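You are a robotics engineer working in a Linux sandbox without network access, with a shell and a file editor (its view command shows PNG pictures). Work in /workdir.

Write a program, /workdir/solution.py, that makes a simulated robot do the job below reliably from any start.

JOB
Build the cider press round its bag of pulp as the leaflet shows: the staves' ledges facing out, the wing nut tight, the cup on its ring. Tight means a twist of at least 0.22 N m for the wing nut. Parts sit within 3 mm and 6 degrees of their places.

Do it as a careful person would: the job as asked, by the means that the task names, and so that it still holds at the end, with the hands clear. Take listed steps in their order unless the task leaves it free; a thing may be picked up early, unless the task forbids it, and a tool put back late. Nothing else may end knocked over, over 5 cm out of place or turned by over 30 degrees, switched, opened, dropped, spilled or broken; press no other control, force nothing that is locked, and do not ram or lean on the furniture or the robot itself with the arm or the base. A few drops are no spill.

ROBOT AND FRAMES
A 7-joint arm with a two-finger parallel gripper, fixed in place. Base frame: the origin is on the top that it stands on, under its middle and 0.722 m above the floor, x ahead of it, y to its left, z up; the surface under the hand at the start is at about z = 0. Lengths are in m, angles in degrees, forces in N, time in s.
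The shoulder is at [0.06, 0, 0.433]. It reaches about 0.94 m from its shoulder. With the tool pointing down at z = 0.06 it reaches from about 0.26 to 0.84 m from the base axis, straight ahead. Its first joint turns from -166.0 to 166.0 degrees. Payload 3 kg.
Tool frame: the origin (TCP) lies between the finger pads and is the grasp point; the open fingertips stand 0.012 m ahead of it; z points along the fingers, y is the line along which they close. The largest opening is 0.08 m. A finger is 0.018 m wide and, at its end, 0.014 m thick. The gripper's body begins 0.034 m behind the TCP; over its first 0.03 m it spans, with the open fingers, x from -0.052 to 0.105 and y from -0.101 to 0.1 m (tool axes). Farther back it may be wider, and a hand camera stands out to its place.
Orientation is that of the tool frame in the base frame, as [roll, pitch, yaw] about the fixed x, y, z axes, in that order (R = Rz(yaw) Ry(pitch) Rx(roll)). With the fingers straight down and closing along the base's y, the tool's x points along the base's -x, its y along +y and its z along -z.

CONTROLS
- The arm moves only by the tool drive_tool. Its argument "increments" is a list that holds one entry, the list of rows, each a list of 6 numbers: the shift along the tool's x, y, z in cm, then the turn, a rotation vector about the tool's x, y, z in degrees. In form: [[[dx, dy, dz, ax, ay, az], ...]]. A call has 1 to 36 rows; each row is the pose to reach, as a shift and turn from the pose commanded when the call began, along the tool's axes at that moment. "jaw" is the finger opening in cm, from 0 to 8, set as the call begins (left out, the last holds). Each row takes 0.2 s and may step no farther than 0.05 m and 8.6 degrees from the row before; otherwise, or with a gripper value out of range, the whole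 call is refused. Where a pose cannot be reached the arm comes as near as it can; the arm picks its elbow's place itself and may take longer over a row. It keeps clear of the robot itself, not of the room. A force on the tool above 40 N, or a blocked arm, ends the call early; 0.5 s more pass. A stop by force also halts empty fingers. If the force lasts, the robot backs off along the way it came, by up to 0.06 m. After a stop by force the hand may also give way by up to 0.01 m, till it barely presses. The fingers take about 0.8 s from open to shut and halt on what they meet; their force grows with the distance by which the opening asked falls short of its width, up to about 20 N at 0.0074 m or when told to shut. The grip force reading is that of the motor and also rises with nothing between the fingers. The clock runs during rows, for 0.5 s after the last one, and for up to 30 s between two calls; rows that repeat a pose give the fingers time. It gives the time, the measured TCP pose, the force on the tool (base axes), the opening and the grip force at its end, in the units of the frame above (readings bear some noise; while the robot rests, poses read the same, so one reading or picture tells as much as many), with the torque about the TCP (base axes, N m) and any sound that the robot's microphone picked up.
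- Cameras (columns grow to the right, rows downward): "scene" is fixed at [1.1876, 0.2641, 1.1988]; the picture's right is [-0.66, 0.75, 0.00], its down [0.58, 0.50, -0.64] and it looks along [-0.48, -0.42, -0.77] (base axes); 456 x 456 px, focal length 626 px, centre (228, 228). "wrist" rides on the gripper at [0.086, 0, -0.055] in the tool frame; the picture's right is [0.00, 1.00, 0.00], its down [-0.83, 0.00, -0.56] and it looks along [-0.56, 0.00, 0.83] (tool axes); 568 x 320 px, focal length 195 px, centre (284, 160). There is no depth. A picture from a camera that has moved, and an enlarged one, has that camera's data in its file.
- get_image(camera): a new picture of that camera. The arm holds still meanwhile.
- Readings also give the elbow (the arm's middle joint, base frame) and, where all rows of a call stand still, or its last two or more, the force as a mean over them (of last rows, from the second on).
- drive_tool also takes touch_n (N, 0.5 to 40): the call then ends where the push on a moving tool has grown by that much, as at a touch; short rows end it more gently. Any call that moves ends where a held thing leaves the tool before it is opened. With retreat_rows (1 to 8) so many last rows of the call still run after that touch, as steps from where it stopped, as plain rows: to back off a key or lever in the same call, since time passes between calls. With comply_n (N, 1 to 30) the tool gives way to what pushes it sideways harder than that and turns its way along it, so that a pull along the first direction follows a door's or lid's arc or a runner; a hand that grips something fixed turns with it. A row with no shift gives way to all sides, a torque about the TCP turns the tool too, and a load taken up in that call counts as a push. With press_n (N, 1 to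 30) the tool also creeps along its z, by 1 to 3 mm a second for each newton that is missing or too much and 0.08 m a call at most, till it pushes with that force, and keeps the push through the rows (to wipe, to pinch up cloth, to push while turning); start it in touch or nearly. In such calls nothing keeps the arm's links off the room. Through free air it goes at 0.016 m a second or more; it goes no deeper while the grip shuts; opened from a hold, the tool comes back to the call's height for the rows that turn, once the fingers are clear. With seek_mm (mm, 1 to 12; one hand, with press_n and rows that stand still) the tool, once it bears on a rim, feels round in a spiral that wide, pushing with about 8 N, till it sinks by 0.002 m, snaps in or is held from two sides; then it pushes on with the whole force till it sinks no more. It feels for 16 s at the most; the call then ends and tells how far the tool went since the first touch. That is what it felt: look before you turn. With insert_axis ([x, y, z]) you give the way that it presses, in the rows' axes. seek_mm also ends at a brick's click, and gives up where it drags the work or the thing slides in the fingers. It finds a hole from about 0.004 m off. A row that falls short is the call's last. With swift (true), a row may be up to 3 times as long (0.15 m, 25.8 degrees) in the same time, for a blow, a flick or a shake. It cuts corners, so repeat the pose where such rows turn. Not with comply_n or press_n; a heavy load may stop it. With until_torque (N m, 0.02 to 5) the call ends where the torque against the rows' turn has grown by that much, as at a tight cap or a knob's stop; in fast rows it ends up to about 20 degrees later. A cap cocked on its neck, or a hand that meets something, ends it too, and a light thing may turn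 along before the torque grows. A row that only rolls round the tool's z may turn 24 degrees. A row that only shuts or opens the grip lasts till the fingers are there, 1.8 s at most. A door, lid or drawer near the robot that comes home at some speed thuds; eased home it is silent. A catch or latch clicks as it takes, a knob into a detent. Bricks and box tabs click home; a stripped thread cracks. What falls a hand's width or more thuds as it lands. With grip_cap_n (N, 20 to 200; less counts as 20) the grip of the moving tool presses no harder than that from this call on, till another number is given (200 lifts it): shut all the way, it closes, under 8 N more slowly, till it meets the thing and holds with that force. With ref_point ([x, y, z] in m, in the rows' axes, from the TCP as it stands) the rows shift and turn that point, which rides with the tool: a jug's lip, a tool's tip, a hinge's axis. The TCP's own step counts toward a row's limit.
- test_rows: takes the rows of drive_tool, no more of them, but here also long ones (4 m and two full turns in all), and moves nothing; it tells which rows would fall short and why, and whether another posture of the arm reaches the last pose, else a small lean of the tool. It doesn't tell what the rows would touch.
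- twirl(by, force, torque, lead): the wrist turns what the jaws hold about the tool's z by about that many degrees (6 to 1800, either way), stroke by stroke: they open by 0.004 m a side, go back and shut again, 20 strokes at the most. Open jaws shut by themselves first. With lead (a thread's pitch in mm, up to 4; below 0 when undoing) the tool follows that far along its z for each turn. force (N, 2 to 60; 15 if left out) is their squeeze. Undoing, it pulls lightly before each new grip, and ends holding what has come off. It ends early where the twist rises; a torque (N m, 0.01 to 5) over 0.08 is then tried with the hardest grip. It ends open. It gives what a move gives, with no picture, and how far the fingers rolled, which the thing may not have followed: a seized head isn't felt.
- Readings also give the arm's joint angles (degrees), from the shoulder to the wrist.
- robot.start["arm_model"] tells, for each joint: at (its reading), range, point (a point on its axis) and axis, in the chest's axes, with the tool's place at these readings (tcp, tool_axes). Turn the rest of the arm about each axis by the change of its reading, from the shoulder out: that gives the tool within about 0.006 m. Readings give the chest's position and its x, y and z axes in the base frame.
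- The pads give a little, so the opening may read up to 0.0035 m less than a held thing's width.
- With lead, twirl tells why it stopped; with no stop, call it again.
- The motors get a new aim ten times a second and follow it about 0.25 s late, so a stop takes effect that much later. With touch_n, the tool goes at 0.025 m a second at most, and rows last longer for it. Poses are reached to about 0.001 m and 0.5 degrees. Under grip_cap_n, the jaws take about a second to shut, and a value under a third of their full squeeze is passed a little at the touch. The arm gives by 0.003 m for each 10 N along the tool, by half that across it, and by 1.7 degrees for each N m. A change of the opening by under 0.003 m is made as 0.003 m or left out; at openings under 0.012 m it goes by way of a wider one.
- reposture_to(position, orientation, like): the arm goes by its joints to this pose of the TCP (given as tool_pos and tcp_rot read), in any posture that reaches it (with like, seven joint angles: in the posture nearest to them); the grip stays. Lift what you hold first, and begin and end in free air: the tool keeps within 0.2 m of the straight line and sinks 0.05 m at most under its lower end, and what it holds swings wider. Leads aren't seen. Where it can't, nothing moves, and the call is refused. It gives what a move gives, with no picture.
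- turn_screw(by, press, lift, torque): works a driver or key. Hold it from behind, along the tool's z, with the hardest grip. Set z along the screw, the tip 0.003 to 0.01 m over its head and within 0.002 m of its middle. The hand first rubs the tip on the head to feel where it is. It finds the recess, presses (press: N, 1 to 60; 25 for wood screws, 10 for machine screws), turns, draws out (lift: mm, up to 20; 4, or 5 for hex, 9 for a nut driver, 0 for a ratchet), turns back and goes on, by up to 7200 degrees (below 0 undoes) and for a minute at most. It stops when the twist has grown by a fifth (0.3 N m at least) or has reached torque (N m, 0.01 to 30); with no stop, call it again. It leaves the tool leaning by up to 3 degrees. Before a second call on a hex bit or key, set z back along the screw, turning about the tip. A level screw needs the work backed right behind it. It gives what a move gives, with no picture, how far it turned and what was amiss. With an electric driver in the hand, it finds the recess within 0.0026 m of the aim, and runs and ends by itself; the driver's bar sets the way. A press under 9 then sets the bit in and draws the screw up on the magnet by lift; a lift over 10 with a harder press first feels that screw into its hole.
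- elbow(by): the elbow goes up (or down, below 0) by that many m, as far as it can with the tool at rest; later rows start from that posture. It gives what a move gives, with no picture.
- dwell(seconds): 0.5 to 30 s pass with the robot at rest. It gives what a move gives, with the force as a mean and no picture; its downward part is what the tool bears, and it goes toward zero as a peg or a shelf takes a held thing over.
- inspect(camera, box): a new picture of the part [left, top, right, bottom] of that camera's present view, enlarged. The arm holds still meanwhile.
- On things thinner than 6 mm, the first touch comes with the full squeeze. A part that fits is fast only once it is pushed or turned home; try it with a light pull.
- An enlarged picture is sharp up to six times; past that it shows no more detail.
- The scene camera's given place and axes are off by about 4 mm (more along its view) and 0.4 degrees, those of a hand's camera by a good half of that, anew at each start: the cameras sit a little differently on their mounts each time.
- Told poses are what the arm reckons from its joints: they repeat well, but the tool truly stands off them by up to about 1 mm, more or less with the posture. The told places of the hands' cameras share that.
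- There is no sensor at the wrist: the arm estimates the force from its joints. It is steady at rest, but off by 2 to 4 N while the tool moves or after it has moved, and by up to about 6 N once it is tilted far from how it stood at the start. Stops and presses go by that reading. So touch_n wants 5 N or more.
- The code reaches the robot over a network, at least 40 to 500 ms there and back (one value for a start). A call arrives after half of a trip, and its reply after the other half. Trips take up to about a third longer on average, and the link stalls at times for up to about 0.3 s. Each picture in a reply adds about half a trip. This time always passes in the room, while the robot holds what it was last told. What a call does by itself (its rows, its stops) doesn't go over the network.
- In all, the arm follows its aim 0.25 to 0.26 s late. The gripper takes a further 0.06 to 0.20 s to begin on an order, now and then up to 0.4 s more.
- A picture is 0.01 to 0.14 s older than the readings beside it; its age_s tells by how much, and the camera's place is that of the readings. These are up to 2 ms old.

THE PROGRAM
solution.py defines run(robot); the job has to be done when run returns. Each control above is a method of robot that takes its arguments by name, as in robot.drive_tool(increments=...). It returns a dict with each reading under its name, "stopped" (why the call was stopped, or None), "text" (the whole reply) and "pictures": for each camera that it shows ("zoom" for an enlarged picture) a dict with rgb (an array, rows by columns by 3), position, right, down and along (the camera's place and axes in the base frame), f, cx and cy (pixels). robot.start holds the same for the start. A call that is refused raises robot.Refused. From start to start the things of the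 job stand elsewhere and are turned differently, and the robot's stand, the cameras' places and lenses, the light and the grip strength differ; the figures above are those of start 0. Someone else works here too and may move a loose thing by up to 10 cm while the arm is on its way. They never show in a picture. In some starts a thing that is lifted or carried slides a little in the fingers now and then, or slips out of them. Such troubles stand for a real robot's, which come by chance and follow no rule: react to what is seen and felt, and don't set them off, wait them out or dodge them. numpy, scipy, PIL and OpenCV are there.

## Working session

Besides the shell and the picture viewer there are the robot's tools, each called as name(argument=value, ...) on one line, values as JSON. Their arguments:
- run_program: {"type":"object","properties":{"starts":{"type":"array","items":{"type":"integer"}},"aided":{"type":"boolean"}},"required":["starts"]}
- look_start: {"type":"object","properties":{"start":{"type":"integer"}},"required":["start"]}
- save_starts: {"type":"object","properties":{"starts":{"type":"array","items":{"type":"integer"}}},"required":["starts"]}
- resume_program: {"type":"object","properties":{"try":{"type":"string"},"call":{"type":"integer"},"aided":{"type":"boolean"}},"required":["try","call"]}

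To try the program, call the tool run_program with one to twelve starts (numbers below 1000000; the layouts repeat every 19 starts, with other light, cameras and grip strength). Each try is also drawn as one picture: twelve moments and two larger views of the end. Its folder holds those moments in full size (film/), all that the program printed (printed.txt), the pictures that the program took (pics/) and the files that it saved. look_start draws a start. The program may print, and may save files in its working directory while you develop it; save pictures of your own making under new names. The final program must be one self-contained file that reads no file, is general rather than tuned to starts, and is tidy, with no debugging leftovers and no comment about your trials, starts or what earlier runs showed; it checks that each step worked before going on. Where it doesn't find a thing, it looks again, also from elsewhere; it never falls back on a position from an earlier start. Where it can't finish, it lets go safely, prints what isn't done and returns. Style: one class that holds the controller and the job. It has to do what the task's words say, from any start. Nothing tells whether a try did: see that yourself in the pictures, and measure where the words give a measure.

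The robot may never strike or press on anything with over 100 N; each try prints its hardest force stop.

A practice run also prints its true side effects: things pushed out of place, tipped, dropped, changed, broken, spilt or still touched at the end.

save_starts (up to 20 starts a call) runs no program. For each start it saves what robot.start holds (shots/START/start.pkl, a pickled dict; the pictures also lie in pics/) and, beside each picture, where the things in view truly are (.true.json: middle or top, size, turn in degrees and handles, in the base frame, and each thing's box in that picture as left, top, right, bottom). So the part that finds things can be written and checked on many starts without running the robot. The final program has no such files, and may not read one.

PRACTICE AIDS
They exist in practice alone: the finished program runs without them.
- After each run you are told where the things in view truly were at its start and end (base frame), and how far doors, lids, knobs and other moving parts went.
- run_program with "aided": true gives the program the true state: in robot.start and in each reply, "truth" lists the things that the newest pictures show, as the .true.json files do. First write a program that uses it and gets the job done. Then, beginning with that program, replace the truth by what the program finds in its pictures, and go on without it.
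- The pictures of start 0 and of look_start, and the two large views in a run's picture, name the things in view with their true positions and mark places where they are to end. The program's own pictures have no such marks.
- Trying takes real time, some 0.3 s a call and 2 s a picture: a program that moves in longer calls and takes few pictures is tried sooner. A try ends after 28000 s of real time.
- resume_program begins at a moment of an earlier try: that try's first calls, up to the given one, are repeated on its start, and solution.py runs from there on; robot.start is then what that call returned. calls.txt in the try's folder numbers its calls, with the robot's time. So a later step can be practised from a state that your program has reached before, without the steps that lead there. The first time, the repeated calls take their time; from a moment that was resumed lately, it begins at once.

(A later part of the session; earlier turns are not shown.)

```bash
cd /workdir && grep -n "== .*block\|== .*disc\|== .*wing\|in seat\|truth\|line up\|seated" runs/019_start26/log.txt | tail -32 | cut -c1-200; echo; grep -n "== .*block\|== .*disc\|== .*wing\|in seat\|truth\|line up\|seated" runs/019_start28/log.txt | tail -36 | cut -c1-200
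```

```text
581:  truth block [['g block', 366, 157, 191, -152.0], ['g block', 382, 122, 192, 27.0]]
582:== 764 disc seat [ 105.6 -163.6    9. ][ 0.   0.  45.8] grip [ 0.   0.  16.5][-180.   20. -140.] [ -84.   48.   -5.  142. -150.  -12.  -24.] [ 116.  -11.  -94.  153.  -19.   49. -168.] 1.0 cpu 69
604:  line up [-0.22 -0.48 -0.01] [-0.06 -0.18  0.27]
609:  line up [-0.23  0.2   0.14] [-0.1   0.29 -0.26]
611:  seated? [-0.06  0.56  0.11]
615:  in seat [ -1.   -1.2 194.3][ -0.2   0.  -19.4] [0.0015, 0.17] [0.78] 40.2
617:  truth block [['g block', 366, 158, 191, -152.0], ['g block', 382, 122, 192, 27.0]]
618:== 816 wing nut stage [ 242.5 -325.7    9. ][   0.     0.  -147.5] grip [ 0.  0. 16.][180.  10. -25.] [ -88.   45.   27.  148.   39.  -15. -114.] [  5.  49.   0. 121.  -0.   0.   0.] 1.0 cpu 72
636:== 853 wing nut seat [621.3  47.6   9. ][   0.     0.  -150.1] grip [ 0.  0. 20.][180.   0.   0.] [  4.  48.   1. 116.  -2.  16. -24.] [  97.  -66.  -85.  160.  -77.   70. -102.] 1.0 cpu 73
655:  line up [0.03 0.82 0.48] [ 0.13 -0.14 -0.1 ]
660:  line up [-0.74 -0.26 -0.44] [ 0.1  -0.08 -0.13]
665:  line up [0.03 0.36 0.15] [-0.32  0.42  0.4 ]
667:  seated? [0.18 0.27 0.17]
677:  in seat [  0.7  -0.4 215. ][ -0.1  -0.3 -53.1] [0.0008, 0.27] [0.79] 76.99
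681:  in seat [ -0.2   1.2 214.7][  0.   -0.1 -53.1] [0.0013, 0.14] [0.86, 0.37, 0.3, 0.27] 79.39
690:  in seat [ -0.2   1.9 214.2][  0.    0.2 128.8] [0.002, 0.2] [0.81, 0.39, 0.39, 0.37] 69.32
699:  in seat [  0.    2.2 213.4][ -0.1  -0.2 -51.3] [0.0023, 0.22] [0.81, 0.38, 0.38, 0.39] 69.39
708:  in seat [ -0.    2.2 212.6][  0.1   0.3 129.2] [0.0023, 0.27] [0.8, 0.39, 0.36, 0.39] 69.98
717:  in seat [ -0.1   2.2 211.8][ -0.1  -0.3 -51. ] [0.0023, 0.29] [0.8, 0.39, 0.38, 0.37] 69.34
726:  in seat [ -0.1   2.3 211. ][  0.    0.3 129.6] [0.0024, 0.3] [0.82, 0.36, 0.4, 0.41] 69.93
735:  in seat [  0.    2.2 210.2][ -0.1  -0.3 -50.8] [0.0023, 0.28] [0.82, 0.4, 0.39, 0.39] 69.35
744:  in seat [ -0.    2.2 209.3][  0.1   0.3 129.3] [0.0023, 0.28] [0.83, 0.39, 0.4, 0.41] 69.28
753:  in seat [  0.    2.2 208.6][ -0.1  -0.2 -50.4] [0.0023, 0.24] [0.83, 0.4, 0.4, 0.44] 69.45
762:  in seat [  0.    2.1 207.7][  0.1   0.3 130.1] [0.0022, 0.26] [0.83, 0.39, 0.4, 0.44] 69.35
771:  in seat [ -0.    2.2 207.1][ -0.1  -0.2 -50.1] [0.0023, 0.28] [0.82, 0.4, 0.42, 0.44] 69.31
779:  truth block [['g block', 368, 158, 191, -152.0], ['g block', 384, 122, 192, 28.0]]
802:  line up [-0.79 -0.28  0.6 ] [-1.11  0.4   0.27]
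807:  line up [ 0.03 -0.74 -0.05] [-0.61  0.7   0.52]
812:  line up [ 0.21 -0.42  0.24] [ 0.0593 -0.0619  0.0951]
815:  seated? [ 0.19  0.09 -0.41]
819:  in seat [116.   -0.2  19.5][-1.1 -0.1 15.1] [0.0013, 1.11] [0.86] 53.86
842:  truth  [['f plate', 348, 126, 167, -153.0], ['f plate', 402, 153, 167, 27.0], ['g block', 368, 158, 191, -152.0], ['g block', 384, 122, 192, 27.0], ['hoop', 374, 139, 164, -152.0], ['mel cup', 2

735:  in seat [ -0.6  18.7 173. ][ 0.   0.2 -0. ] [0.0009, 0.25] [0.83] 33.88
737:  truth block [['g block', 206, -9, 19, 105.0], ['g block', 408, -40, 193, 46.0]]
738:== 1349 block DRAG [205.4  -8.5   9. ][  0.    0.  105.8] to [244.4  14.    9. ][  0.    0.  105.8] 0.08 [ -12.   39.   12.  156. -153.    8.  -18.] 0.6
747:== 1379 block DRAG [241.6  12.5   9. ][  0.    0.  101.5] to [271.6  64.5   9. ][  0.    0.  101.5] 0.08 [  -5.   43.   26.  146.  143.   -9. -114.] 1.0
760:== 1408 block seat [269.6  65.    9. ][  0.   0. 102.] grip [20.  0. 18.][180.  10.   0.] [ 60.  44. -14. 146. 152.   4. -24.] [  83.  -50.  -92.  156.  -72.   63. -174.] 1.0 cpu 144
781:  line up [ 0.21 -0.42  0.68] [0.1  0.15 0.25]
783:  seated? [ 0.4  -1.09 -1.  ]
787:  in seat [ -1.5 -18.  172.7][ -0.2  -0.3 179.7] [0.002, 0.5] [0.81] 33.01
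789:  truth block [['g block', 383, -13, 193, 46.0], ['g block', 409, -41, 193, 44.0]]
790:== 1450 disc seat [  37.2 -363.3    9. ][ 0.   0.  45.3] grip [ 0.  0. 15.][180. -10.  40.] [-94.  38.   0. 146.   1.   6.   0.] [ 77. -75. -89. 156. -82.  87.   6.] 1.0 cpu 147
809:  line up [-0.   -0.41  0.12] [-0.01  0.19  0.28]
811:  seated? [-0.27 -1.19  0.2 ]
815:  in seat [  0.3   0.4 194.4][ -0.1  -0.2 -40.2] [0.0006, 0.2] [0.78] 37.79
817:  truth block [['g block', 383, -13, 193, 46.0], ['g block', 409, -41, 193, 44.0]]
818:== 1497 wing nut stage [ 181.8 -378.5    9. ][ 0.   0.  55.4] grip [ 0.  0. 20.][-180.  -20. -155.] [ -94.   41.   14.  136. -135.   21.  -30.] [  8.  57.  -0.  92.  -7.  51. -12.] 1.0 cpu 149
834:== 1540 wing nut seat [653.   64.1   9. ][-0.   0.  -0.1] grip [ 0.  0. 20.][180.   0.   0.] [   6.   51.   -0.  109.    0.   20. -174.] [-76. -74.  85. 160.  80.  76. -72.] 1.0 cpu 150
853:  line up [-0.06 -0.89  0.09] [-0.28 -0.1   0.11]
858:  line up [ 0.27  0.05 -0.33] [-0.29 -0.07  0.15]
860:  seated? [ 0.71 -0.57 -0.15]
871:  in seat [  0.1  -0.9 215. ][  -0.1   -0.5 -106.5] [0.0008, 0.55] [0.79] 76.61
875:  in seat [  0.5   1.  214.6][  -0.2   -0.1 -106.5] [0.0012, 0.23] [0.83, 0.4, 0.35, 0.27] 79.04
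884:  in seat [  0.6   1.4 213.9][ 0.1  0.4 80.6] [0.0016, 0.44] [0.8, 0.36, 0.38, 0.43] 69.2
893:  in seat [  0.6   1.5 213.1][ -0.2  -0.5 -99.1] [0.0018, 0.53] [0.81, 0.35, 0.36, 0.43] 69.31
902:  in seat [  0.5   1.8 212.2][ 0.1  0.5 80.9] [0.002, 0.54] [0.81, 0.37, 0.37, 0.44] 69.35
911:  in seat [  0.6   1.6 211.5][ -0.1  -0.6 -99.2] [0.0018, 0.58] [0.82, 0.33, 0.36, 0.42] 69.38
920:  in seat [  0.6   1.7 210.5][ 0.1  0.5 80.7] [0.002, 0.54] [0.81, 0.33, 0.36, 0.42] 69.23
929:  in seat [  0.6   1.8 209.8][ -0.1  -0.5 -99. ] [0.002, 0.51] [0.81, 0.33, 0.41, 0.42] 69.22
938:  in seat [  0.6   1.8 208.9][ 0.1  0.5 81. ] [0.0021, 0.53] [0.82, 0.36, 0.36, 0.36] 69.33
947:  in seat [  0.6   1.7 208.2][ -0.1  -0.5 -98.5] [0.002, 0.53] [0.82, 0.37, 0.34, 0.38] 69.33
959:  in seat [  0.6   1.8 207.3][ 0.   0.5 80.7] [0.0021, 0.51] [0.81, 0.35, 0.34, 0.39] 69.36
968:  in seat [  0.5   1.7 206.4][ -0.1  -0.5 -98.8] [0.002, 0.53] [0.81, 0.38, 0.36, 0.39] 69.2
976:  truth block [['g block', 385, -12, 193, 46.0], ['g block', 412, -40, 193, 44.0]]
995:  line up [0.03 0.25 1.35] [0.29 0.27 0.01]
998:  seated? [-0.04  0.22  0.66]
1002:  in seat [116.9  -1.1  19. ][  -0.1   -0.2 -165.5] [0.0012, 0.26] [0.8] 61.58
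1029:  truth  [['f plate', 376, -47, 169, -134.0], ['f plate', 418, -4, 169, 46.0], ['g block', 385, -12, 193, 46.0], ['g block', 412, -40, 193, 45.0], ['hoop', 396, -26, 166, 46.0], ['mel cup', 314, 
```

```bash
cd /workdir && grep -n -A60 "== .* disc seat" runs/019_start21/log.txt | head -90 | cut -c1-170
```

```text
576:== 758 disc seat [293.3 -92.3   9. ][ 0.   0.  88.9] grip [ 0.   0.  13.5][180.   0. -40.] [ -4.  41.  -5. 144. 147.   6. -24.] [-23.  52.  86. 152. -75.  56. -36.] 1
577-   swing off 4.34 [-88. -66.  79. 163.  72.  70.  61.] [-88. -70.  80. 163.  74.  74.  60.] None
578-   swing off 6.3 [-26.  21.  17. 154. 138.  -9. -18.] [-26.  21.  15. 152. 143.  -9. -24.] None
579-  confirm disc [294.6 -91.9   9. ][ 0.   0.  85.8] moved [0.0014, 3.12] support 0.76 41.52
580-   [view 174]
581-  confirm disc [294.6 -92.    9. ][ 0.  0. 84.] moved [0.0001, 1.77] support 0.81 82.9
582-   [view 175]
583-  feel None short [ 0.92  0.28 -0.6 ] force [-0.3  1.3  2.1]
584-  gripped 0.0556 0.056 33.8 [-0.2 -0.1  1.4]
585-  held disc change [ 0.9   0.25 -0.29  2.59 -0.07 -0.41] support [0.75] 37.5 0.0556
586-   [view 176]
587-  drop seat caution 0.6 room 0.0027 [-22.  35.  85. 154. -64.  42. -42.]
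588-refused [-42.5  17.2  32.8 154.  139.3 -14.9 -15.4] [-61.81 -19.85  50.91 158.7   99.73  24.39  28.3 ] 2
589-   swing off 3.46 [-49.  -1.  39. 156. 119.   4.   8.] [-52.  -1.  42. 156. 120.   5.   6.] None
590-   swing off 3.31 [-58. -19.  48. 159.  98.  23.  29.] [-62. -20.  51. 159. 100.  24.  28.] None
591-refused [-54.   -1.7  85.8 154.8   1.1  63.   14.7] [-33.16  46.91 109.21 145.77 -51.73  65.13 -48.  ] 2
592-refused [-54.   -1.7  85.8 154.8   1.1  63.   14.7] [-43.58  22.61  97.5  150.29 -25.31  64.06 -16.65] 1
593-  held disc change [ 0.02  0.19 -0.1  -3.42 -2.28  0.43] support [0.74] 38.26 0.0556
594-   [view 177]
595-  stand moved [-0.6   0.11  0.41 -3.5  -2.49  2.59] support 0.81 165.05
596-   [view 178]
597-  held disc change [-0.05  0.08 -0.08  0.4  -0.2   0.72] support [0.76] 38.26 0.0556
598-   [view 179]
599-  stand moved [ 0.09 -0.28 -0.07 -0.77  0.16 -0.56] support 0.77 164.99
600-   [view 180]
601-  line up [ 0.72 -0.1   0.08] [ 0.14 -0.01  0.07]
602-  held disc change [ 0.02  0.    0.   -0.33 -0.12  0.55] support [0.76] 38.26 0.0556
603-   [view 181]
604-  stand moved [ 0.05  0.05 -0.06 -0.04 -1.38 -0.79] support 0.8 160.57
605-   [view 182]
606-  line up [ 0.18 -0.26 -0.06] [0.16 0.07 0.08]
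607-  feel stopped in row 10: TOUCH short [ 1.08  0.15 30.19] force [ 0.2  0.5 -0.9]
608-  seated? [-0.06  0.02 26.19]
609-  held disc change [ 0.08 -0.09 -0.06 19.33 23.26  0.81] support [0.76] 37.93 0.0556
610-   [view 183]
611-  stand moved [ 0.02 -0.15  0.   -0.31 -0.01  1.79] support 0.8 162.14
612-   [view 184]
613-  line up [-0.58 -0.18  0.49] [-0.85 -1.32 -0.05]
614-  held disc change [-0.    0.01 -0.01 -0.13  0.93  0.6 ] support [0.76] 37.92 0.0556
615-   [view 185]
616-  stand moved [-0.01 -0.05 -0.27  0.08 -0.85 -1.7 ] support 0.79 169.46
617-   [view 186]
618-  line up [-0.19  0.37  0.16] [-0.1  -0.22  0.05]
619-  feel stopped in row 9: TOUCH short [ 1.5   0.07 31.43] force [ 1.8 -0.3  0. ]
620-  seated? [-0.1   0.61 27.43]
621-  held disc change [ 0.02 -0.03 -0.01  4.85  5.81  0.72] support [0.76] 37.83 0.0556
622-   [view 187]
623-  stand moved [ 0.21  0.22  0.17 -0.23  0.81  0.81] support 0.8 163.14
624-   [view 188]
625-  line up [-1.85 -0.4  -0.24] [ 0.04 -0.29 -0.05]
626-  held disc change [-0.01  0.02 -0.02  0.4   0.82  0.69] support [0.76] 37.82 0.0556
627-   [view 189]
628-  stand moved [ 0.08 -0.04  0.01 -0.37 -0.91 -1.08] support 0.8 162.63
629-   [view 190]
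630-  line up [ 0.12 -0.53  0.17] [ 0.06 -0.3  -0.05]
631-  feel stopped in row 11: TOUCH short [ 1.05  0.16 30.28] force [ 2.2  1.2 -0.4]
632-  seated? [ 0.22  0.12 26.28]
633-  held disc change [ 0.08 -0.07 -0.04  9.21 11.    0.78] support [0.76] 37.66 0.0556
634-   [view 191]
635-  stand moved [-0.25 -0.24  0.12  0.99  0.2   1.32] support 0.79 160.83
636-   [view 192]
```

```bash
cd /workdir && sed -n 655,705p runs/019_start26/log.txt | cut -c1-170; cat dev/devlib.py
```

```text
  line up [0.03 0.82 0.48] [ 0.13 -0.14 -0.1 ]
  held wing nut change [ 0.04  0.    0.03 -1.78 -0.2   0.08] support [0.82] 56.99 0.0284
   [view 205]
  stand moved [ 0.07  0.33 -0.    0.81  0.58 -0.01] support 0.8 151.27
   [view 206]
  line up [-0.74 -0.26 -0.44] [ 0.1  -0.08 -0.13]
  held wing nut change [-0.03 -0.01 -0.03 -1.46  0.71  0.03] support [0.8] 56.97 0.0284
   [view 207]
  stand moved [ 0.05 -0.14  0.03 -0.07  0.69 -0.12] support 0.81 161.1
   [view 208]
  line up [0.03 0.36 0.15] [-0.32  0.42  0.4 ]
  feel stopped in row 13: TOUCH short [ 0.24 -0.31  4.17] force [ 0.  -1.1  1.3]
  seated? [0.18 0.27 0.17]
    turned False [ 2.   4.8 -3.6] [-0.11  0.34 -0.05] -122.7 0.0284
    turned False [ 0.5  7.6 -5. ] [-0.19  0.06 -0.08] -77.8 0.0284
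    turned False [ 0.3  6.4 -6. ] [-0.02  0.1  -0.24] -33.5 0.0284
    turned False [ 3.8  9.2 -5.2] [-0.24  0.02 -0.02] 10.9 0.0284
    turned False [ 3.5  5.7 -3.6] [-0.06  0.06  0.  ] 54.9 0.0284
    turned False [1.7 1.4 4.3] [0.17 0.13 0.  ] 98.5 0.0284
  stand moved [ 0.23 -0.52 -0.04 -1.69  0.98  0.33] support 0.84 225.37
   [view 209]
   [view 210]
  in seat [  0.7  -0.4 215. ][ -0.1  -0.3 -53.1] [0.0008, 0.27] [0.79] 76.99
  stand moved [ 0.19 -0.19 -0.34 -4.58 -4.22  1.31] support 0.86 216.61
   [view 211]
   [view 212]
  in seat [ -0.2   1.2 214.7][  0.   -0.1 -53.1] [0.0013, 0.14] [0.86, 0.37, 0.3, 0.27] 79.39
  feel None short [-0.15 -0.52  0.24] force [-0.9 -0.7  1. ]
    turned False [-3.2 -4.   2.5] [ 0.21 -0.01 -0.1 ] -32.3 0.0284
    turned False [ 2.   3.7 -0.4] [-0.27  0.25 -0.02] 12.4 0.0284
    turned False [-5.6  3.4  1.1] [-0.54 -0.23  0.02] 57.0 0.0284
    turned False [-1.1 -1.3  0.4] [ 0.21  0.19 -0.01] 100.2 0.0284
  stand moved [ 0.1   0.18 -0.13 -2.93 -0.82 -1.68] support 0.87 188.14
   [view 213]
   [view 214]
  in seat [ -0.2   1.9 214.2][  0.    0.2 128.8] [0.002, 0.2] [0.81, 0.39, 0.39, 0.37] 69.32
  feel None short [-0.18 -0.82  0.06] force [-0.6 -0.5  1.1]
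    turned False [-5.1 -2.4  6. ] [ 0.   -0.11  0.05] -34.0 0.0284
    turned False [-5.9 -0.1  4.4] [-0.21 -0.19  0.08] 10.4 0.0284
    turned False [-2.6  4.7 -0.6] [-0.37  0.46  0.03] 55.2 0.0284
    turned False [-4.3 -1.2  0.6] [ 0.68 -0.03  0.04] 99.8 0.0284
  stand moved [ 0.37  0.16 -0.11 -1.51 -0.05 -0.34] support 0.88 186.18
   [view 215]
   [view 216]
  in seat [  0.    2.2 213.4][ -0.1  -0.2 -51.3] [0.0023, 0.22] [0.81, 0.38, 0.38, 0.39] 69.39
  feel None short [-0.5  -0.65  0.43] force [0.3 0.6 0.6]
    turned False [-6.4 -4.4  0.2] [ 0.13  0.16 -0.08] -33.6 0.0284
    turned False [-2.2  3.3 -0.4] [-0.43  0.05  0.05] 10.9 0.0284
    turned False [-2.4 -1.   6. ] [ 0.31  0.27 -0.03] 56.0 0.0284
    turned False [-7.4 -4.3  4.2] [ 0.57 -0.11  0.01] 99.7 0.0284
  stand moved [ 0.01 -0.13 -0.01 -0.43 -0.62 -1.25] support 0.86 188.64
import sys,glob,pickle,json,time,os
def load(*names):
    g={}
    src='\n'.join(open('/workdir/dev/%s.py'%n).read() for n in names)
    open('/tmp/_cat.py','w').write(src)
    exec(compile(src,'/tmp/_cat.py','exec'),g)
    return {k:v for k,v in g.items() if not k.startswith('__')}
import numpy as np, cv2
def cam2pic(c): return dict(position=c.c,right=c.R[0],down=c.R[1],along=c.R[2],f=c.f,cx=c.cx,cy=c.cy,rgb=c.rgb)
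def overlay(G,view,things,others=(),scale=2,gain=1.0,crop=None):
    im=np.clip(view.image*gain,0,255).astype(np.uint8)[...,::-1]
    im=cv2.resize(im,None,fx=scale,fy=scale,interpolation=cv2.INTER_CUBIC)
    for t in things:
        e=G['edge_profiles'](view,t,[o for o in others if o is not t],0.001,5)
        if not e: continue
        h=t.shape.half[e.index]@t.pose[:3,:3].T*0.5
        a=(G['project'](view,e.mid-h)+.5)*scale-.5; b=(G['project'](view,e.mid+h)+.5)*scale-.5
        for p,q in zip(a,b): cv2.line(im,tuple((p*16).astype(int).tolist()),tuple((q*16).astype(int).tolist()),(255,255,0),1,cv2.LINE_AA,4)
    return im
def grid(ims,cols,path):
    h=max(i.shape[0] for i in ims); w=max(i.shape[1] for i in ims)
    W=np.zeros((h*((len(ims)+cols-1)//cols),w*cols,3),np.uint8)
    for k,i in enumerate(ims): W[k//cols*h:k//cols*h+i.shape[0],k%cols*w:k%cols*w+i.shape[1]]=i
    cv2.imwrite(path,W)
def fmt(G,T):
    from scipy.spatial.transform import Rotation
    return '%s %s'%((T[:3,3]*1000).round(1),Rotation.from_matrix(T[:3,:3]).as_euler('xyz',degrees=True).round(2))
def paramfit(G,make,P,free,thing,views,iters=3,reach=0.002,prior=2.0,show=True):
    """dev: fit shape parameters together with pose and per-view errors"""
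    globals().update({k:G[k] for k in ('edge_profiles','edge_peaks','lever','twisted','pose','depth_in')})
    from scipy.spatial import cKDTree
    for it in range(iters):
        thing.shape=S=make(P); D=[]
        for k in free:
            Q=dict(P); Q[k]+=0.02; S2=make(Q); d,i=cKDTree(S2.mid).query(S.mid); dd=(S2.mid[i]-S.mid)/0.02; dd[d>1e-4]=0; D.append(dd@thing.pose[:3,:3].T)
        found=[e for e in (edge_profiles(v,thing,[],reach) for v in views) if e]; B=[]
        for k,e in enumerate(found):
            c=e.view.pose; own=-lever(e,c[:3,3])@np.kron(np.eye(2),c[:3,:3])
            B.append(np.c_[np.array([np.sum(d[e.index]*e.across,1) for d in D]).T*prior,lever(e,thing.pose[:3,3])*[.005,.005,.005,.02,.02,.05],np.kron(np.eye(len(found))[k],own*[.0005,.0005,.0005,.001,.001,.001])])
        A=np.concatenate(B); off,st=(np.concatenate(p) for p in zip(*map(edge_peaks,found))); x=np.zeros(A.shape[1]); r=np.arange(len(A))
        for w in (.5,.4,.3,.2,.15,.15):
            L=st**2*np.exp(-.5*((off-(A@x)[:,None])/(w*reach))**2); b=L.argmax(1); W=A.T*L[r,b]/.0004**2; H=W@A+np.eye(len(x)); x=np.linalg.solve(H,W@off[r,b])
        for k,v in zip(free,x): P[k]+=v*prior
        n=len(free); thing.pose=twisted(thing.pose,x[n:n+6]*[.005,.005,.005,.02,.02,.05])
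        for k,e in enumerate(found): e.view.pose=e.view.pose@twisted(np.eye(4),x[n+6+6*k:n+12+6*k]*[.0005,.0005,.0005,.001,.001,.001])
    thing.shape=make(P); sd=np.sqrt(np.diag(np.linalg.inv(H)))*prior
    if show: print(' '.join('%s=%.2f(%.2f)'%(k,P[k],s) for k,s in zip(free,sd)))
def unpack(G,d,mount=None):
    v=G['Record'](told=d['told'],pose=d['told'] if mount is None else d['told']@mount,f=d['f'],centre=d['centre'],size=d['size'],image=d['image'].astype(np.float32),blockers=[])
    v.tool=v.told@G['inverse'](G['CAMERA'])
    v.blockers=[G['Record'](shape=G['finger_shape'](d.get('width',80)),pose=v.tool)]
    return v
def survey(G,s):
    V,W,tr=pickle.load(open('/workdir/data/survey%d.pk'%s,'rb'))
    return [unpack(G,v) for v in V],[unpack(G,v) for v in W],tr
def calsurvey(G,s):
    V,W,tr=survey(G,s); mount,S=pickle.load(open('/workdir/data/mounts.pk','rb'))[s]
    for v in V+W: v.pose=v.told@mount
    return V,W,tr,S
NAMES={'press stand':'stand','packing block':'block','iron disc':'disc','enamel cup':'cup'}
def matsurvey(G,s):
    V,W,tr=survey(G,s); T,mount=pickle.load(open('/workdir/data/mats.pk','rb'))[s]
    for v in V+W: v.pose=v.told@mount
    T=G['pose'](T[:3,3]*[1,1,0])@G['turn'](G['Z'],G['bearing'](T[:3,0]))
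    for t in tr: t['name']=NAMES.get(t['name'],t['name'])
    return V,W,tr,G['make_thing']('mat',T)
ALL=('p1_geom','dbg','p2_arm','p3_vision','p4_shapes','p4b_grips','p5_find','p6_control','p7_plan','p8_job')
```

```bash
cd /workdir && export OMP_NUM_THREADS=1 OPENBLAS_NUM_THREADS=1 && python3 dev/t_views.py 019_start21 2 1.4 181 182 -181 -182 && cp pics/views.png pics/a.png && python3 dev/t_views.py 019_start26 2 1.4 207 208 215 216
```

```text
(no output)
```

View /workdir/pics/a.png

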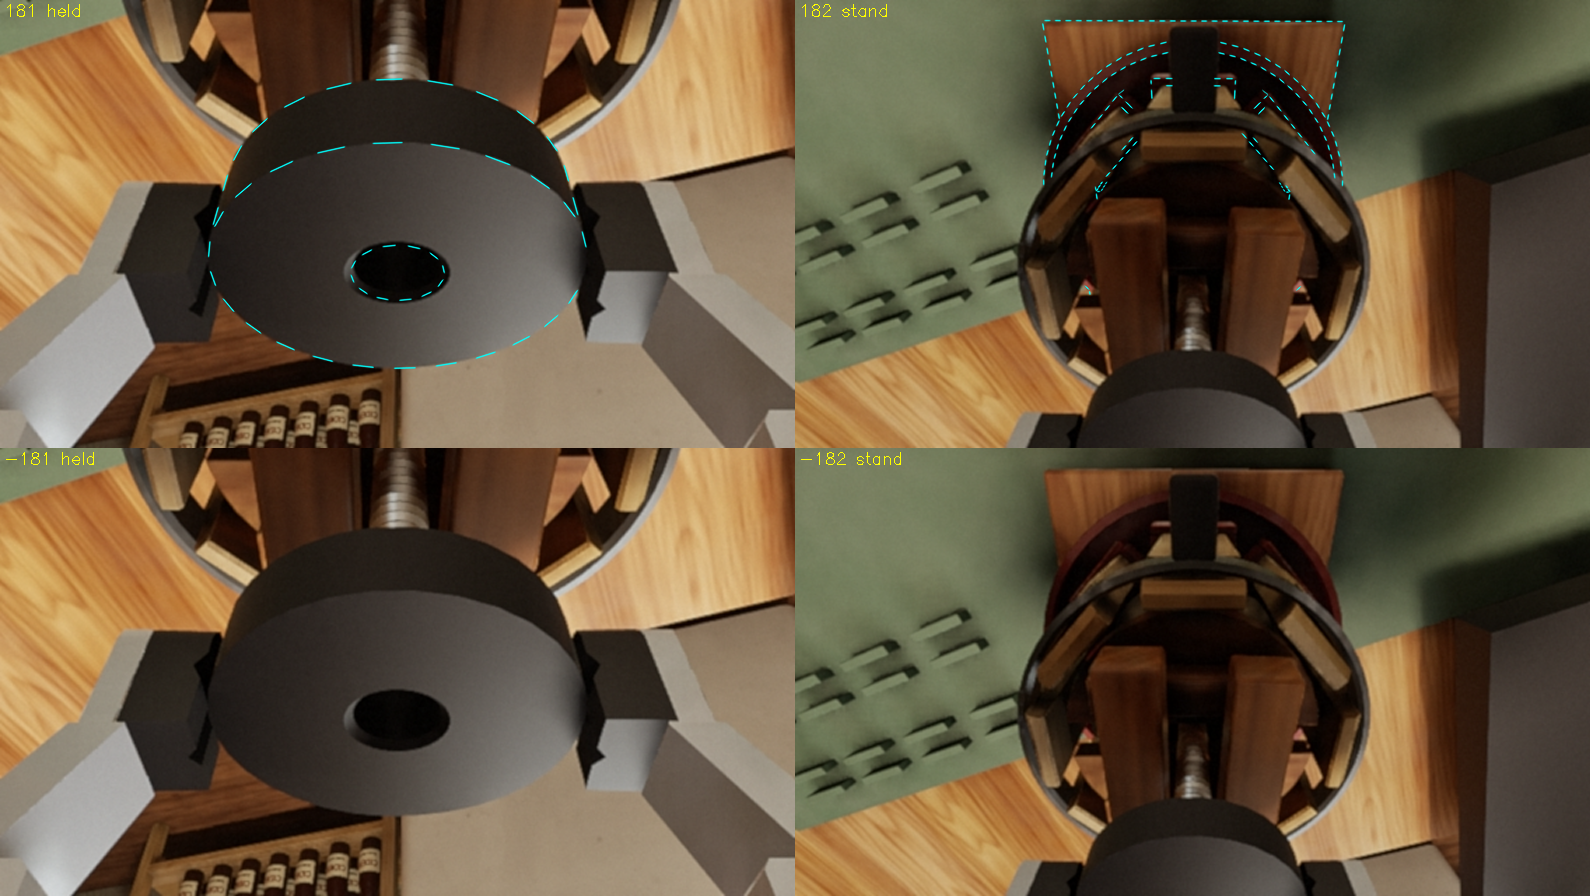

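View /workdir/pics/views.png

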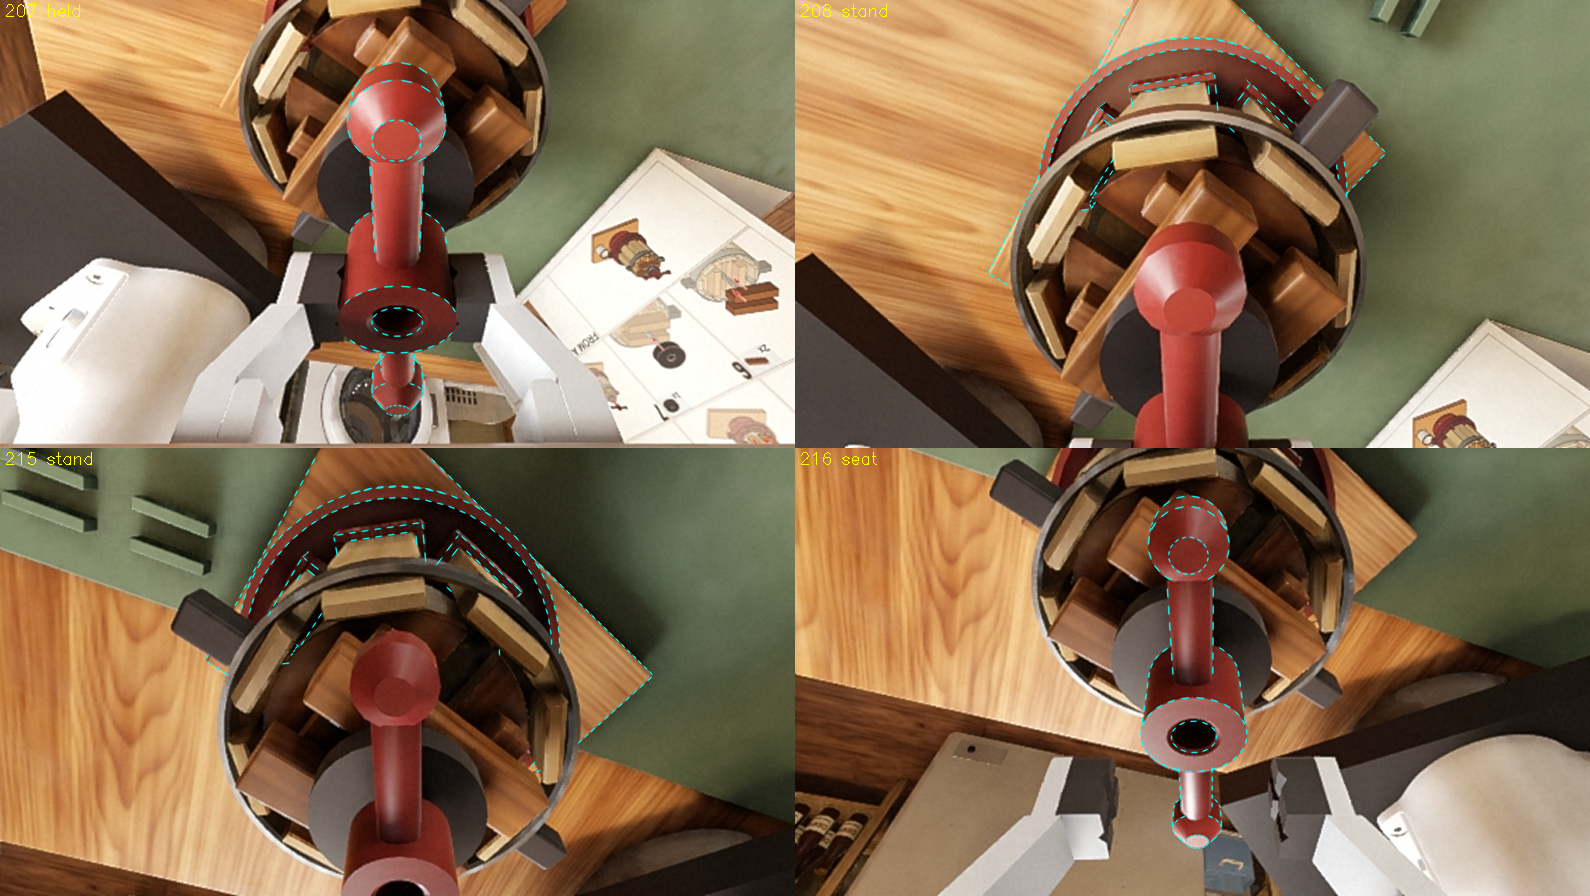

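```bash
cd /workdir && export OMP_NUM_THREADS=1 OPENBLAS_NUM_THREADS=1 && cat > dev/t_anchor.py <<'EOF'
import sys; sys.path.insert(0,'/workdir/dev')
from t_views import *
rng=np.random.default_rng(0)
def joint(things,spreads,common,views,others,reach):
    found, blocks = [], []
    origin=things[0].pose[:3,3].copy()
    for (i, thing), (k, view) in product(enumerate(things), enumerate(views)):
        e = edge_profiles(view, thing, [t for t in [*things, *others] if t is not thing], reach)
        if e:
            own = -lever(e, view.pose[:3, 3]) @ np.kron(np.eye(2), view.pose[:3, :3])
            blocks.append(np.c_[lever(e,origin), np.kron(np.eye(len(things))[i], lever(e, thing.pose[:3, 3])), np.kron(np.eye(len(views))[k], own)])
            found.append(e)
    scale = block_diag(common, *spreads, *[JITTER] * len(views))
    levers = np.concatenate(blocks) @ scale
    offsets, strengths = (np.concatenate(p) for p in zip(*map(edge_peaks, found)))
    noise = np.concatenate([np.full(len(e.mid), 0.15 * MM + 0.3 * e.pixel) for e in found])
    weight = np.concatenate([e.weight for e in found]) / (2 * noise) ** 2
    rows, x = np.arange(len(levers)), np.zeros(len(scale))
    for share in (0.5, 0.4, 0.3, 0.2, 0.15, 0.1):
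        width = np.maximum(share * reach, 1.5 * noise)[:, None]
        likely = strengths ** 2 * np.exp(-0.5 * ((offsets - (levers @ x)[:, None]) / width) ** 2)
        best = likely.argmax(1)
        weighted = levers.T * weight * likely[rows, best]
        x = np.linalg.solve(weighted @ levers + np.eye(len(x)), weighted @ offsets[rows, best])
    tw = (scale @ x).reshape(-1, 6)
    M=twisted(things[0].pose,tw[0])@inverse(things[0].pose)
    for thing, twist in zip(things, tw[1:]):
        thing.pose = M@twisted(thing.pose, twist)
def nominal(S,t):
    best=min(((gap(S@s.pose@tw,t.pose),S@s.pose@tw) for s in LEAFLET if s.name==t.name for tw in s.twins),key=lambda a:a[0][0]+a[0][1]*0.001)
    return best[1] if best[0][0]<0.01 else None
for run in sorted(glob.glob(sys.argv[1])):
    n=len(glob.glob(run+'/v*.pk')); D=[pickle.load(open('%s/v%03d.pk'%(run,k),'rb')) for k in range(1,n+1)]
    A=next(p for nm,p in D[0]['others']+D[0]['things'] if nm=='stand')
    pairs=[k for k in range(1,n) if D[k]['tag']=='seat' and D[k]['things'][0][0]=='wing nut' and D[k-1]['tag']=='stand']
    if not pairs: continue
    print(run)
    for k in pairs[:2]+pairs[-1:]:
        v,T,O,_=getview(run,k); nut=D[k]['things'][0][1]; S=T[0].pose
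        out=[(inverse(S)@nut)[:3,3]*1000]
        m=twist_between(A,S); p=carry(S,[0,0,0.07])-carry(A,[0,0,0.07]); A2=twisted(A,np.r_[p[:2],0,0,0,m[5]])
        def riders(nom):
            R=[make_thing(t.name,A2@inverse(S)@(nominal(S,t) if nom and t.name in('stave','hoop') else t.pose)) for t in O if t.name in PARTS and nominal(S,t) is not None]
            return R,[t for t in O if not(t.name in PARTS and nominal(S,t) is not None)]
        for tilt,up in((0.15,0.7),(0.05,0.5)):
            R,rest=riders(0); f=refit(make_thing('stand',A2),[v],R+rest,leeway(1,up,tilt,0.33),rng); out.append((inverse(f.pose)@nut)[:3,3]*1000)
        for names,sp in((('stave',),leeway(0.6,0.3,0.4,0.5)),(('stave','hoop'),leeway(0.6,0.3,0.4,0.5))):
          for tilt in (0.1,):
            R,rest=riders(1); f=make_thing('stand',A2); use=[t for t in R if t.name in names]
            for reach in (2.5,1.5): joint([f]+use,[STEADY]+[sp if t.name=='stave' else leeway(1.2,0.7,0.7,2) for t in use],leeway(1,0.7,tilt,0.33),[v],[t for t in R if t.name not in names]+rest,reach*MM)
            out.append((inverse(f.pose)@nut)[:3,3]*1000)
        print('  ',k,' '.join('%-20s'%o.round(1) for o in out),'| drift',(1000*(carry(S,[0,0,.21])-carry(A,[0,0,.21]))).round(1))
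EOF
python3 dev/t_anchor.py 'runs/01[789]*'
```

```text
runs/017_start13
   220 [ -0.5  -0.3 214.7]  [ -0.6  -0.5 214.7]  [ -0.5  -0.4 214.7]  [ -0.5  -0.4 214.7]  [ -0.5  -0.4 214.7]  | drift [ 0.2  0.4 -0.1]
   220 [ -0.5  -0.3 214.7]  [ -0.6  -0.5 214.7]  [ -0.5  -0.4 214.7]  [ -0.5  -0.4 214.7]  [ -0.5  -0.4 214.7]  | drift [ 0.2  0.4 -0.1]
runs/017_start14
   200 [  0.5  -1.4 216. ]  [  0.4  -1.4 216. ]  [  0.2  -1.2 215.8]  [  0.2  -1.3 215.8]  [  0.2  -1.3 215.7]  | drift [ 0.8 -0.1 -0.6]
   200 [  0.5  -1.4 216. ]  [  0.4  -1.4 216. ]  [  0.2  -1.2 215.8]  [  0.2  -1.3 215.8]  [  0.2  -1.3 215.7]  | drift [ 0.8 -0.1 -0.6]
runs/017_start17
   204 [ -0.1  -0.3 215.4]  [ -0.2  -0.7 215.2]  [ -0.4  -0.3 215.1]  [ -0.2  -0.6 215.2]  [ -0.3  -0.6 215.1]  | drift [-0.1  1.  -0.9]
   204 [ -0.1  -0.3 215.4]  [ -0.2  -0.7 215.2]  [ -0.4  -0.3 215.1]  [ -0.2  -0.6 215.2]  [ -0.3  -0.6 215.1]  | drift [-0.1  1.  -0.9]
runs/017_start2
   264 [ -0.6   0.8 215.7]  [  0.7   0.4 215.7]  [  0.8   0.  215.4]  [  0.8   0.1 215.5]  [  0.9   0.1 215.6]  | drift [-2.6  1.6 -0.8]
   264 [ -0.6   0.8 215.7]  [  0.7   0.4 215.7]  [  0.8   0.  215.4]  [  0.8   0.1 215.5]  [  0.9   0.1 215.6]  | drift [-2.6  1.6 -0.8]
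runs/017_start7
   228 [  0.9   0.2 215.3]  [  0.8   0.2 215.2]  [  0.6   0.1 215.1]  [  0.6   0.1 215.1]  [  0.6   0.1 215. ]  | drift [ 0.4  0.8 -0.3]
   228 [  0.9   0.2 215.3]  [  0.8   0.2 215.2]  [  0.6   0.1 215.1]  [  0.6   0.1 215.1]  [  0.6   0.1 215. ]  | drift [ 0.4  0.8 -0.3]
runs/019_start22
   226 [  0.2  -0.9 215.6]  [  1.4  -0.7 215.7]  [  1.4  -0.5 215.7]  [  1.3  -0.7 215.6]  [  1.3  -0.6 215.9]  | drift [-1.6  1.7 -0.2]
   228 [ -0.8  -0.2 214.6]  [ -0.5  -0.1 214.7]  [  0.1  -0.  214.8]  [ -0.1  -0.1 214.7]  [ -0.1  -0.1 214.6]  | drift [-1.2  1.5  0. ]
   248 [ -2.    0.9 207.3]  [ -1.3   0.5 207.2]  [ -0.4   0.2 207. ]  [ -0.9   0.4 206.9]  [ -1.    0.4 207. ]  | drift [-0.5  2.4 -0.6]
runs/019_start23
   214 [ -0.3  -0.1 215.4]  [  0.8   0.1 215.7]  [  0.9   0.3 215.7]  [  0.8   0.2 215.6]  [  0.7   0.1 215.5]  | drift [-0.2  0.8  0.1]
   216 [ -1.2  -0.  215.1]  [ -0.6   0.1 215.1]  [  0.3   0.1 215.1]  [ -0.2   0.1 215.1]  [ -0.1   0.1 215.2]  | drift [-0.1  0.7  0.1]
   220 [ -2.5   0.5 213.9]  [ -1.3   0.2 213.8]  [ -0.2   0.2 213.7]  [ -0.    0.3 213.2]  [ -0.1   0.3 213.5]  | drift [ 0.3  2.3 -0.1]
runs/019_start24
   275 [  0.4  -0.1 215.8]  [  0.   -0.2 215.1]  [ -0.4  -0.3 214.6]  [ -0.2  -0.3 214.8]  [ -0.2  -0.2 215. ]  | drift [ 0.8  0.1 -1.1]
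   277 [  0.6   1.2 214.8]  [  0.1   1.2 214.4]  [  0.    0.7 214.5]  [  0.1   0.8 214.5]  [  0.1   0.8 214.6]  | drift [ 0.6  0.5 -0.3]
   297 [  0.4   1.5 206.7]  [  0.2   1.2 206.5]  [ -0.1   0.7 206.3]  [  0.2   0.9 206.5]  [  0.2   0.9 206.5]  | drift [ 0.7  0.2 -0.6]
runs/019_start26
   209 [  0.7  -0.4 215. ]  [  0.7  -0.2 215.1]  [  0.6  -0.1 215. ]  [  0.7  -0.2 215. ]  [  0.6  -0.2 214.9]  | drift [ 0.1 -0.5  0.1]
   211 [ -0.2   1.2 214.7]  [ -0.1   1.3 214.7]  [ -0.1   0.8 214.6]  [ -0.2   1.  214.7]  [ -0.2   1.  214.7]  | drift [-0.6  0.3 -0.3]
   231 [ -0.    2.2 207.1]  [ -0.    1.6 206.7]  [ -0.2   1.  206.3]  [ -0.2   1.3 206.4]  [ -0.2   1.3 206.5]  | drift [ 0.6  2.2 -0.9]
runs/019_start28
   274 [  0.1  -0.9 215. ]  [  0.1  -1.  215.1]  [ -0.   -0.7 214.9]  [ -0.1  -0.9 215. ]  [ -0.   -0.8 214.9]  | drift [ 0.1  0.6 -0.5]
   276 [  0.5   1.  214.6]  [  0.4   1.  214.6]  [  0.2   0.6 214.5]  [  0.3   0.8 214.5]  [  0.3   0.8 214.4]  | drift [ 0.5  1.9 -0.7]
   296 [  0.5   1.7 206.4]  [  0.5   1.4 206.2]  [  0.2   0.6 205.9]  [  0.3   1.  206. ]  [  0.2   1.  205.9]  | drift [ 1.9  2.7 -0.8]
runs/019_start29
   290 [ -0.6  -0.  215.1]  [ -0.8  -0.4 215. ]  [ -0.9  -0.4 214.9]  [ -0.8  -0.3 215.1]  [ -0.8  -0.2 214.9]  | drift [-0.8 -0.  -0.6]
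   292 [  0.7   0.8 214.8]  [  0.3   0.5 214.3]  [  0.3   0.3 214.4]  [  0.3   0.5 214.5]  [  0.2   0.5 214.5]  | drift [-1.5  0.1 -0.2]
   312 [  1.    0.8 206.5]  [  0.8   0.8 206.2]  [  0.5   0.7 206.1]  [  0.6   0.8 206.2]  [  0.7   0.8 206.3]  | drift [-0.3  0.5  0. ]
runs/019_start30
   244 [  0.2  -0.1 215.4]  [ -0.1  -0.3 215.1]  [ -0.   -0.4 215. ]  [ -0.   -0.4 215. ]  [ -0.   -0.3 215.2]  | drift [ 0.9  0.7 -1.1]
   246 [ -0.    1.  214.5]  [ -0.2   0.9 214.3]  [  0.    0.4 214.4]  [ -0.    0.6 214.5]  [  0.1   0.6 214.7]  | drift [ 0.3  0.7 -0.5]
   266 [ -0.2   1.5 206.8]  [ -0.2   1.2 206.6]  [ -0.1   0.5 206.5]  [ -0.1   0.9 206.6]  [ -0.1   0.9 206.6]  | drift [-1.4  0.5 -0.8]
```

```bash
cd /workdir && sed -n 196,420p runs/019_start24/log.txt | grep -v "\[view\|swing off\|  held\|stand moved" | cut -c1-190
```

```text
  line up [ 0.2  -0.35 -0.1 ] [ 0.5   0.29 -0.02]
  feel stopped in row 9: TOUCH short [ 0.03 -0.2  21.79] force [-2.7 -1.6  1.8]
  seated? [ 0.45 -1.01 17.79]
  line up [0.41 0.46 0.09] [-0.0095 -0.0523  0.0604]
  line up [-0.64  0.88 -0.62] [0.25 0.02 0.06]
  line up [0.25 0.15 0.24] [ 0.32 -0.25  0.12]
  feel stopped in row 9: TOUCH short [ 0.2  -0.44 22.19] force [-2.8 -1.5  1.2]
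  seated? [ 0.16 -0.72 18.19]
  line up [ 0.06  0.45 -0.56] [ 0.23 -0.09  0.11]
  feel stopped in row 9: TOUCH short [ 0.15 -0.21 22.57] force [-2.  -1.3  1.1]
  seated? [ 0.32  0.41 18.57]
  line up [-0.55  0.68 -0.23] [ 0.1  -0.08  0.13]
  line up [ 0.21 -0.49 -0.37] [-0.38  0.31  0.2 ]
  feel stopped in row 9: TOUCH short [-0.25 -1.09 20.29] force [-1.9 -1.8  1.5]
  seated? [-0.37 -1.31 16.29]
  line up [-0.03  2.18  0.13] [ 0.64 -0.09  0.1 ]
  line up [-0.78 -0.22 -0.14] [-0.02 -0.05  0.16]
  line up [ 1.27 -0.64  0.06] [-0.42 -0.06  0.15]
  line up [-0.84  0.2   0.21] [0.06 0.28 0.26]
  line up [ 0.6  -0.46 -0.08] [ 0.1  -0.15 -0.34]
  feel stopped in row 10: TOUCH short [-0.51 -0.76 20.01] force [-1.5 -2.2  0.4]
  seated? [ 0.25 -1.8  16.01]
Setback: the stave would not go home.
  drop seat caution 1.0 room 0.0084 [ 59.  71. -48. 146.  64.   2.  54.]
  line up [ 0.65 -1.74  0.07] [-0.86  0.1   0.14]
  line up [-0.29 -0.8   0.15] [-0.27 -0.02  0.17]
  line up [0.47 0.15 0.19] [-0.36 -0.01 -0.33]
  feel stopped in row 8: TOUCH short [-0.21 -0.59 22.11] force [-0.9 -2.5  2.2]
  seated? [ 0.29 -0.19 18.11]
  line up [ 0.27  0.78 -0.26] [0.37 0.01 0.21]
  line up [ 0.33 -0.42 -0.1 ] [-0.01 -0.28  0.18]
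  feel stopped in row 7: TOUCH short [-0.14 -0.21 21.9 ] force [-0.9 -1.5  0.4]
  seated? [-0.15 -0.69 17.9 ]
  line up [-0.09  0.7  -0.05] [ 0.35  0.06 -0.38]
  line up [-0.39 -0.02 -0.04] [-0.23  0.16  0.15]
  feel stopped in row 8: TOUCH short [ 0.04 -0.6  22.33] force [-2.3 -1.4  1.3]
  seated? [-0.04 -0.05 18.33]
  line up [ 0.48  0.66 -0.7 ] [ 0.21 -0.24  0.23]
  line up [-0.21  0.12 -0.02] [ 0.19 -0.16 -0.3 ]
  feel stopped in row 9: TOUCH short [-0.06  0.17 21.93] force [-2.6 -2.2  0.6]
  seated? [-0.88  0.06 17.93]
  line up [0.01 0.07 0.27] [-0.15 -0.09  0.21]
  feel stopped in row 8: TOUCH short [ 0.23 -0.16 22.16] force [-1.2 -3.   0.9]
  seated? [ 0.32 -0.45 18.16]
Setback: the stave would not go home.
  drop seat caution 1.0 room 0.0084 [ 59.  71. -48. 146.  64.   2.  54.]
  line up [ 0.28 -1.44 -0.06] [0.16 0.2  0.04]
  line up [ 0.2  -0.25  0.23] [ 0.16 -0.05  0.07]
  feel stopped in row 9: TOUCH short [ 0.16 -0.53 21.42] force [-1.4 -1.8  1. ]
  seated? [ 0.28 -0.97 17.42]
  line up [-0.45  0.69 -0.05] [-0.15  0.01  0.09]
  line up [ 0.53  0.88 -0.31] [ 0.22 -0.05 -0.  ]
  line up [-0.57 -0.66 -0.1 ] [-0.18 -0.01  0.05]
  line up [0.65 0.61 0.65] [ 0.12 -0.04 -0.01]
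  line up [-0.15 -0.46 -0.28] [-0.12  0.03 -0.03]
  feel stopped in row 26: TOUCH short [ 0.47 -1.14  4.53] force [-1.7 -2.7  0.3]
  seated? [ 0.31 -1.54  0.53]
  in seat [  0.3 -58.6  65.7][ -0.1   0.1 -89.7] [0.002, 0.36] [0.87, 0.71] 43.57
## state 4 time 551.9 cpu 41
== 552 stave seat [ 486.3 -118.9    6.5][-103.  -90.    0.] grip [11.5  0.  72. ][180.  50.   0.] [ 31.  50. -25. 126. -37.  29. -30.] [ -97.   36.   33.  129.   39.   47. -144.] 1.0 cpu 42
    likeness [0.8, 0.38, 0.78, 0.69]
  confirm stave [ 486.7 -118.8    5. ][178.7 -87.9  78.3] moved [0.0016, 2.13] support 0.8 53.71
Setback: a part was not where it had been.
stave [0.84] [[0.65, True]]
  search near stave 4 [['[ 487.  -118.5    6.5][-103.  -90.    0.]', 0.84]] [0.84]
    likeness [0.77, 0.41, 0.62, 0.55]
  confirm stave [ 486.9 -119.     6.5][-103.  -90.    0.] moved [0.0005, 0.0143] support 0.77 143.63
== 588 stave seat [ 486.9 -119.     6.5][-103.  -90.    0.] grip [11.5  0.  72. ][180.  50.   0.] [ 31.  50. -25. 126. -37.  29. -30.] [ -97.   36.   33.  129.   39.   47. -144.] 1.0 cpu 44
    likeness [0.76, 0.39, 0.76, 0.71]
  confirm stave [ 486.5 -118.8    6.5][-102.9  -90.     0. ] moved [0.0004, 0.0185] support 0.76 53.67
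    likeness [0.8, 0.39, 0.73, 0.78]
  confirm stave [ 486.6 -118.8    6.5][-102.8  -90.     0. ] moved [0.0001, 0.18] support 0.8 112.2
  feel None short [ 0.41 -0.81  0.1 ] force [-2.3 -2.   2.2]
  gripped 0.0313 0.0318 31.0 [-2.3 -1.9  2.6]
  drop seat caution 1.0 room 0.0024 [ -96.   35.   33.  130.   39.   46. -144.]
  line up [-1.2  -0.15 -0.14] [-0.61  0.71 -0.24]
  line up [ 0.24 -0.72 -0.05] [-0.15  0.15 -0.09]
```

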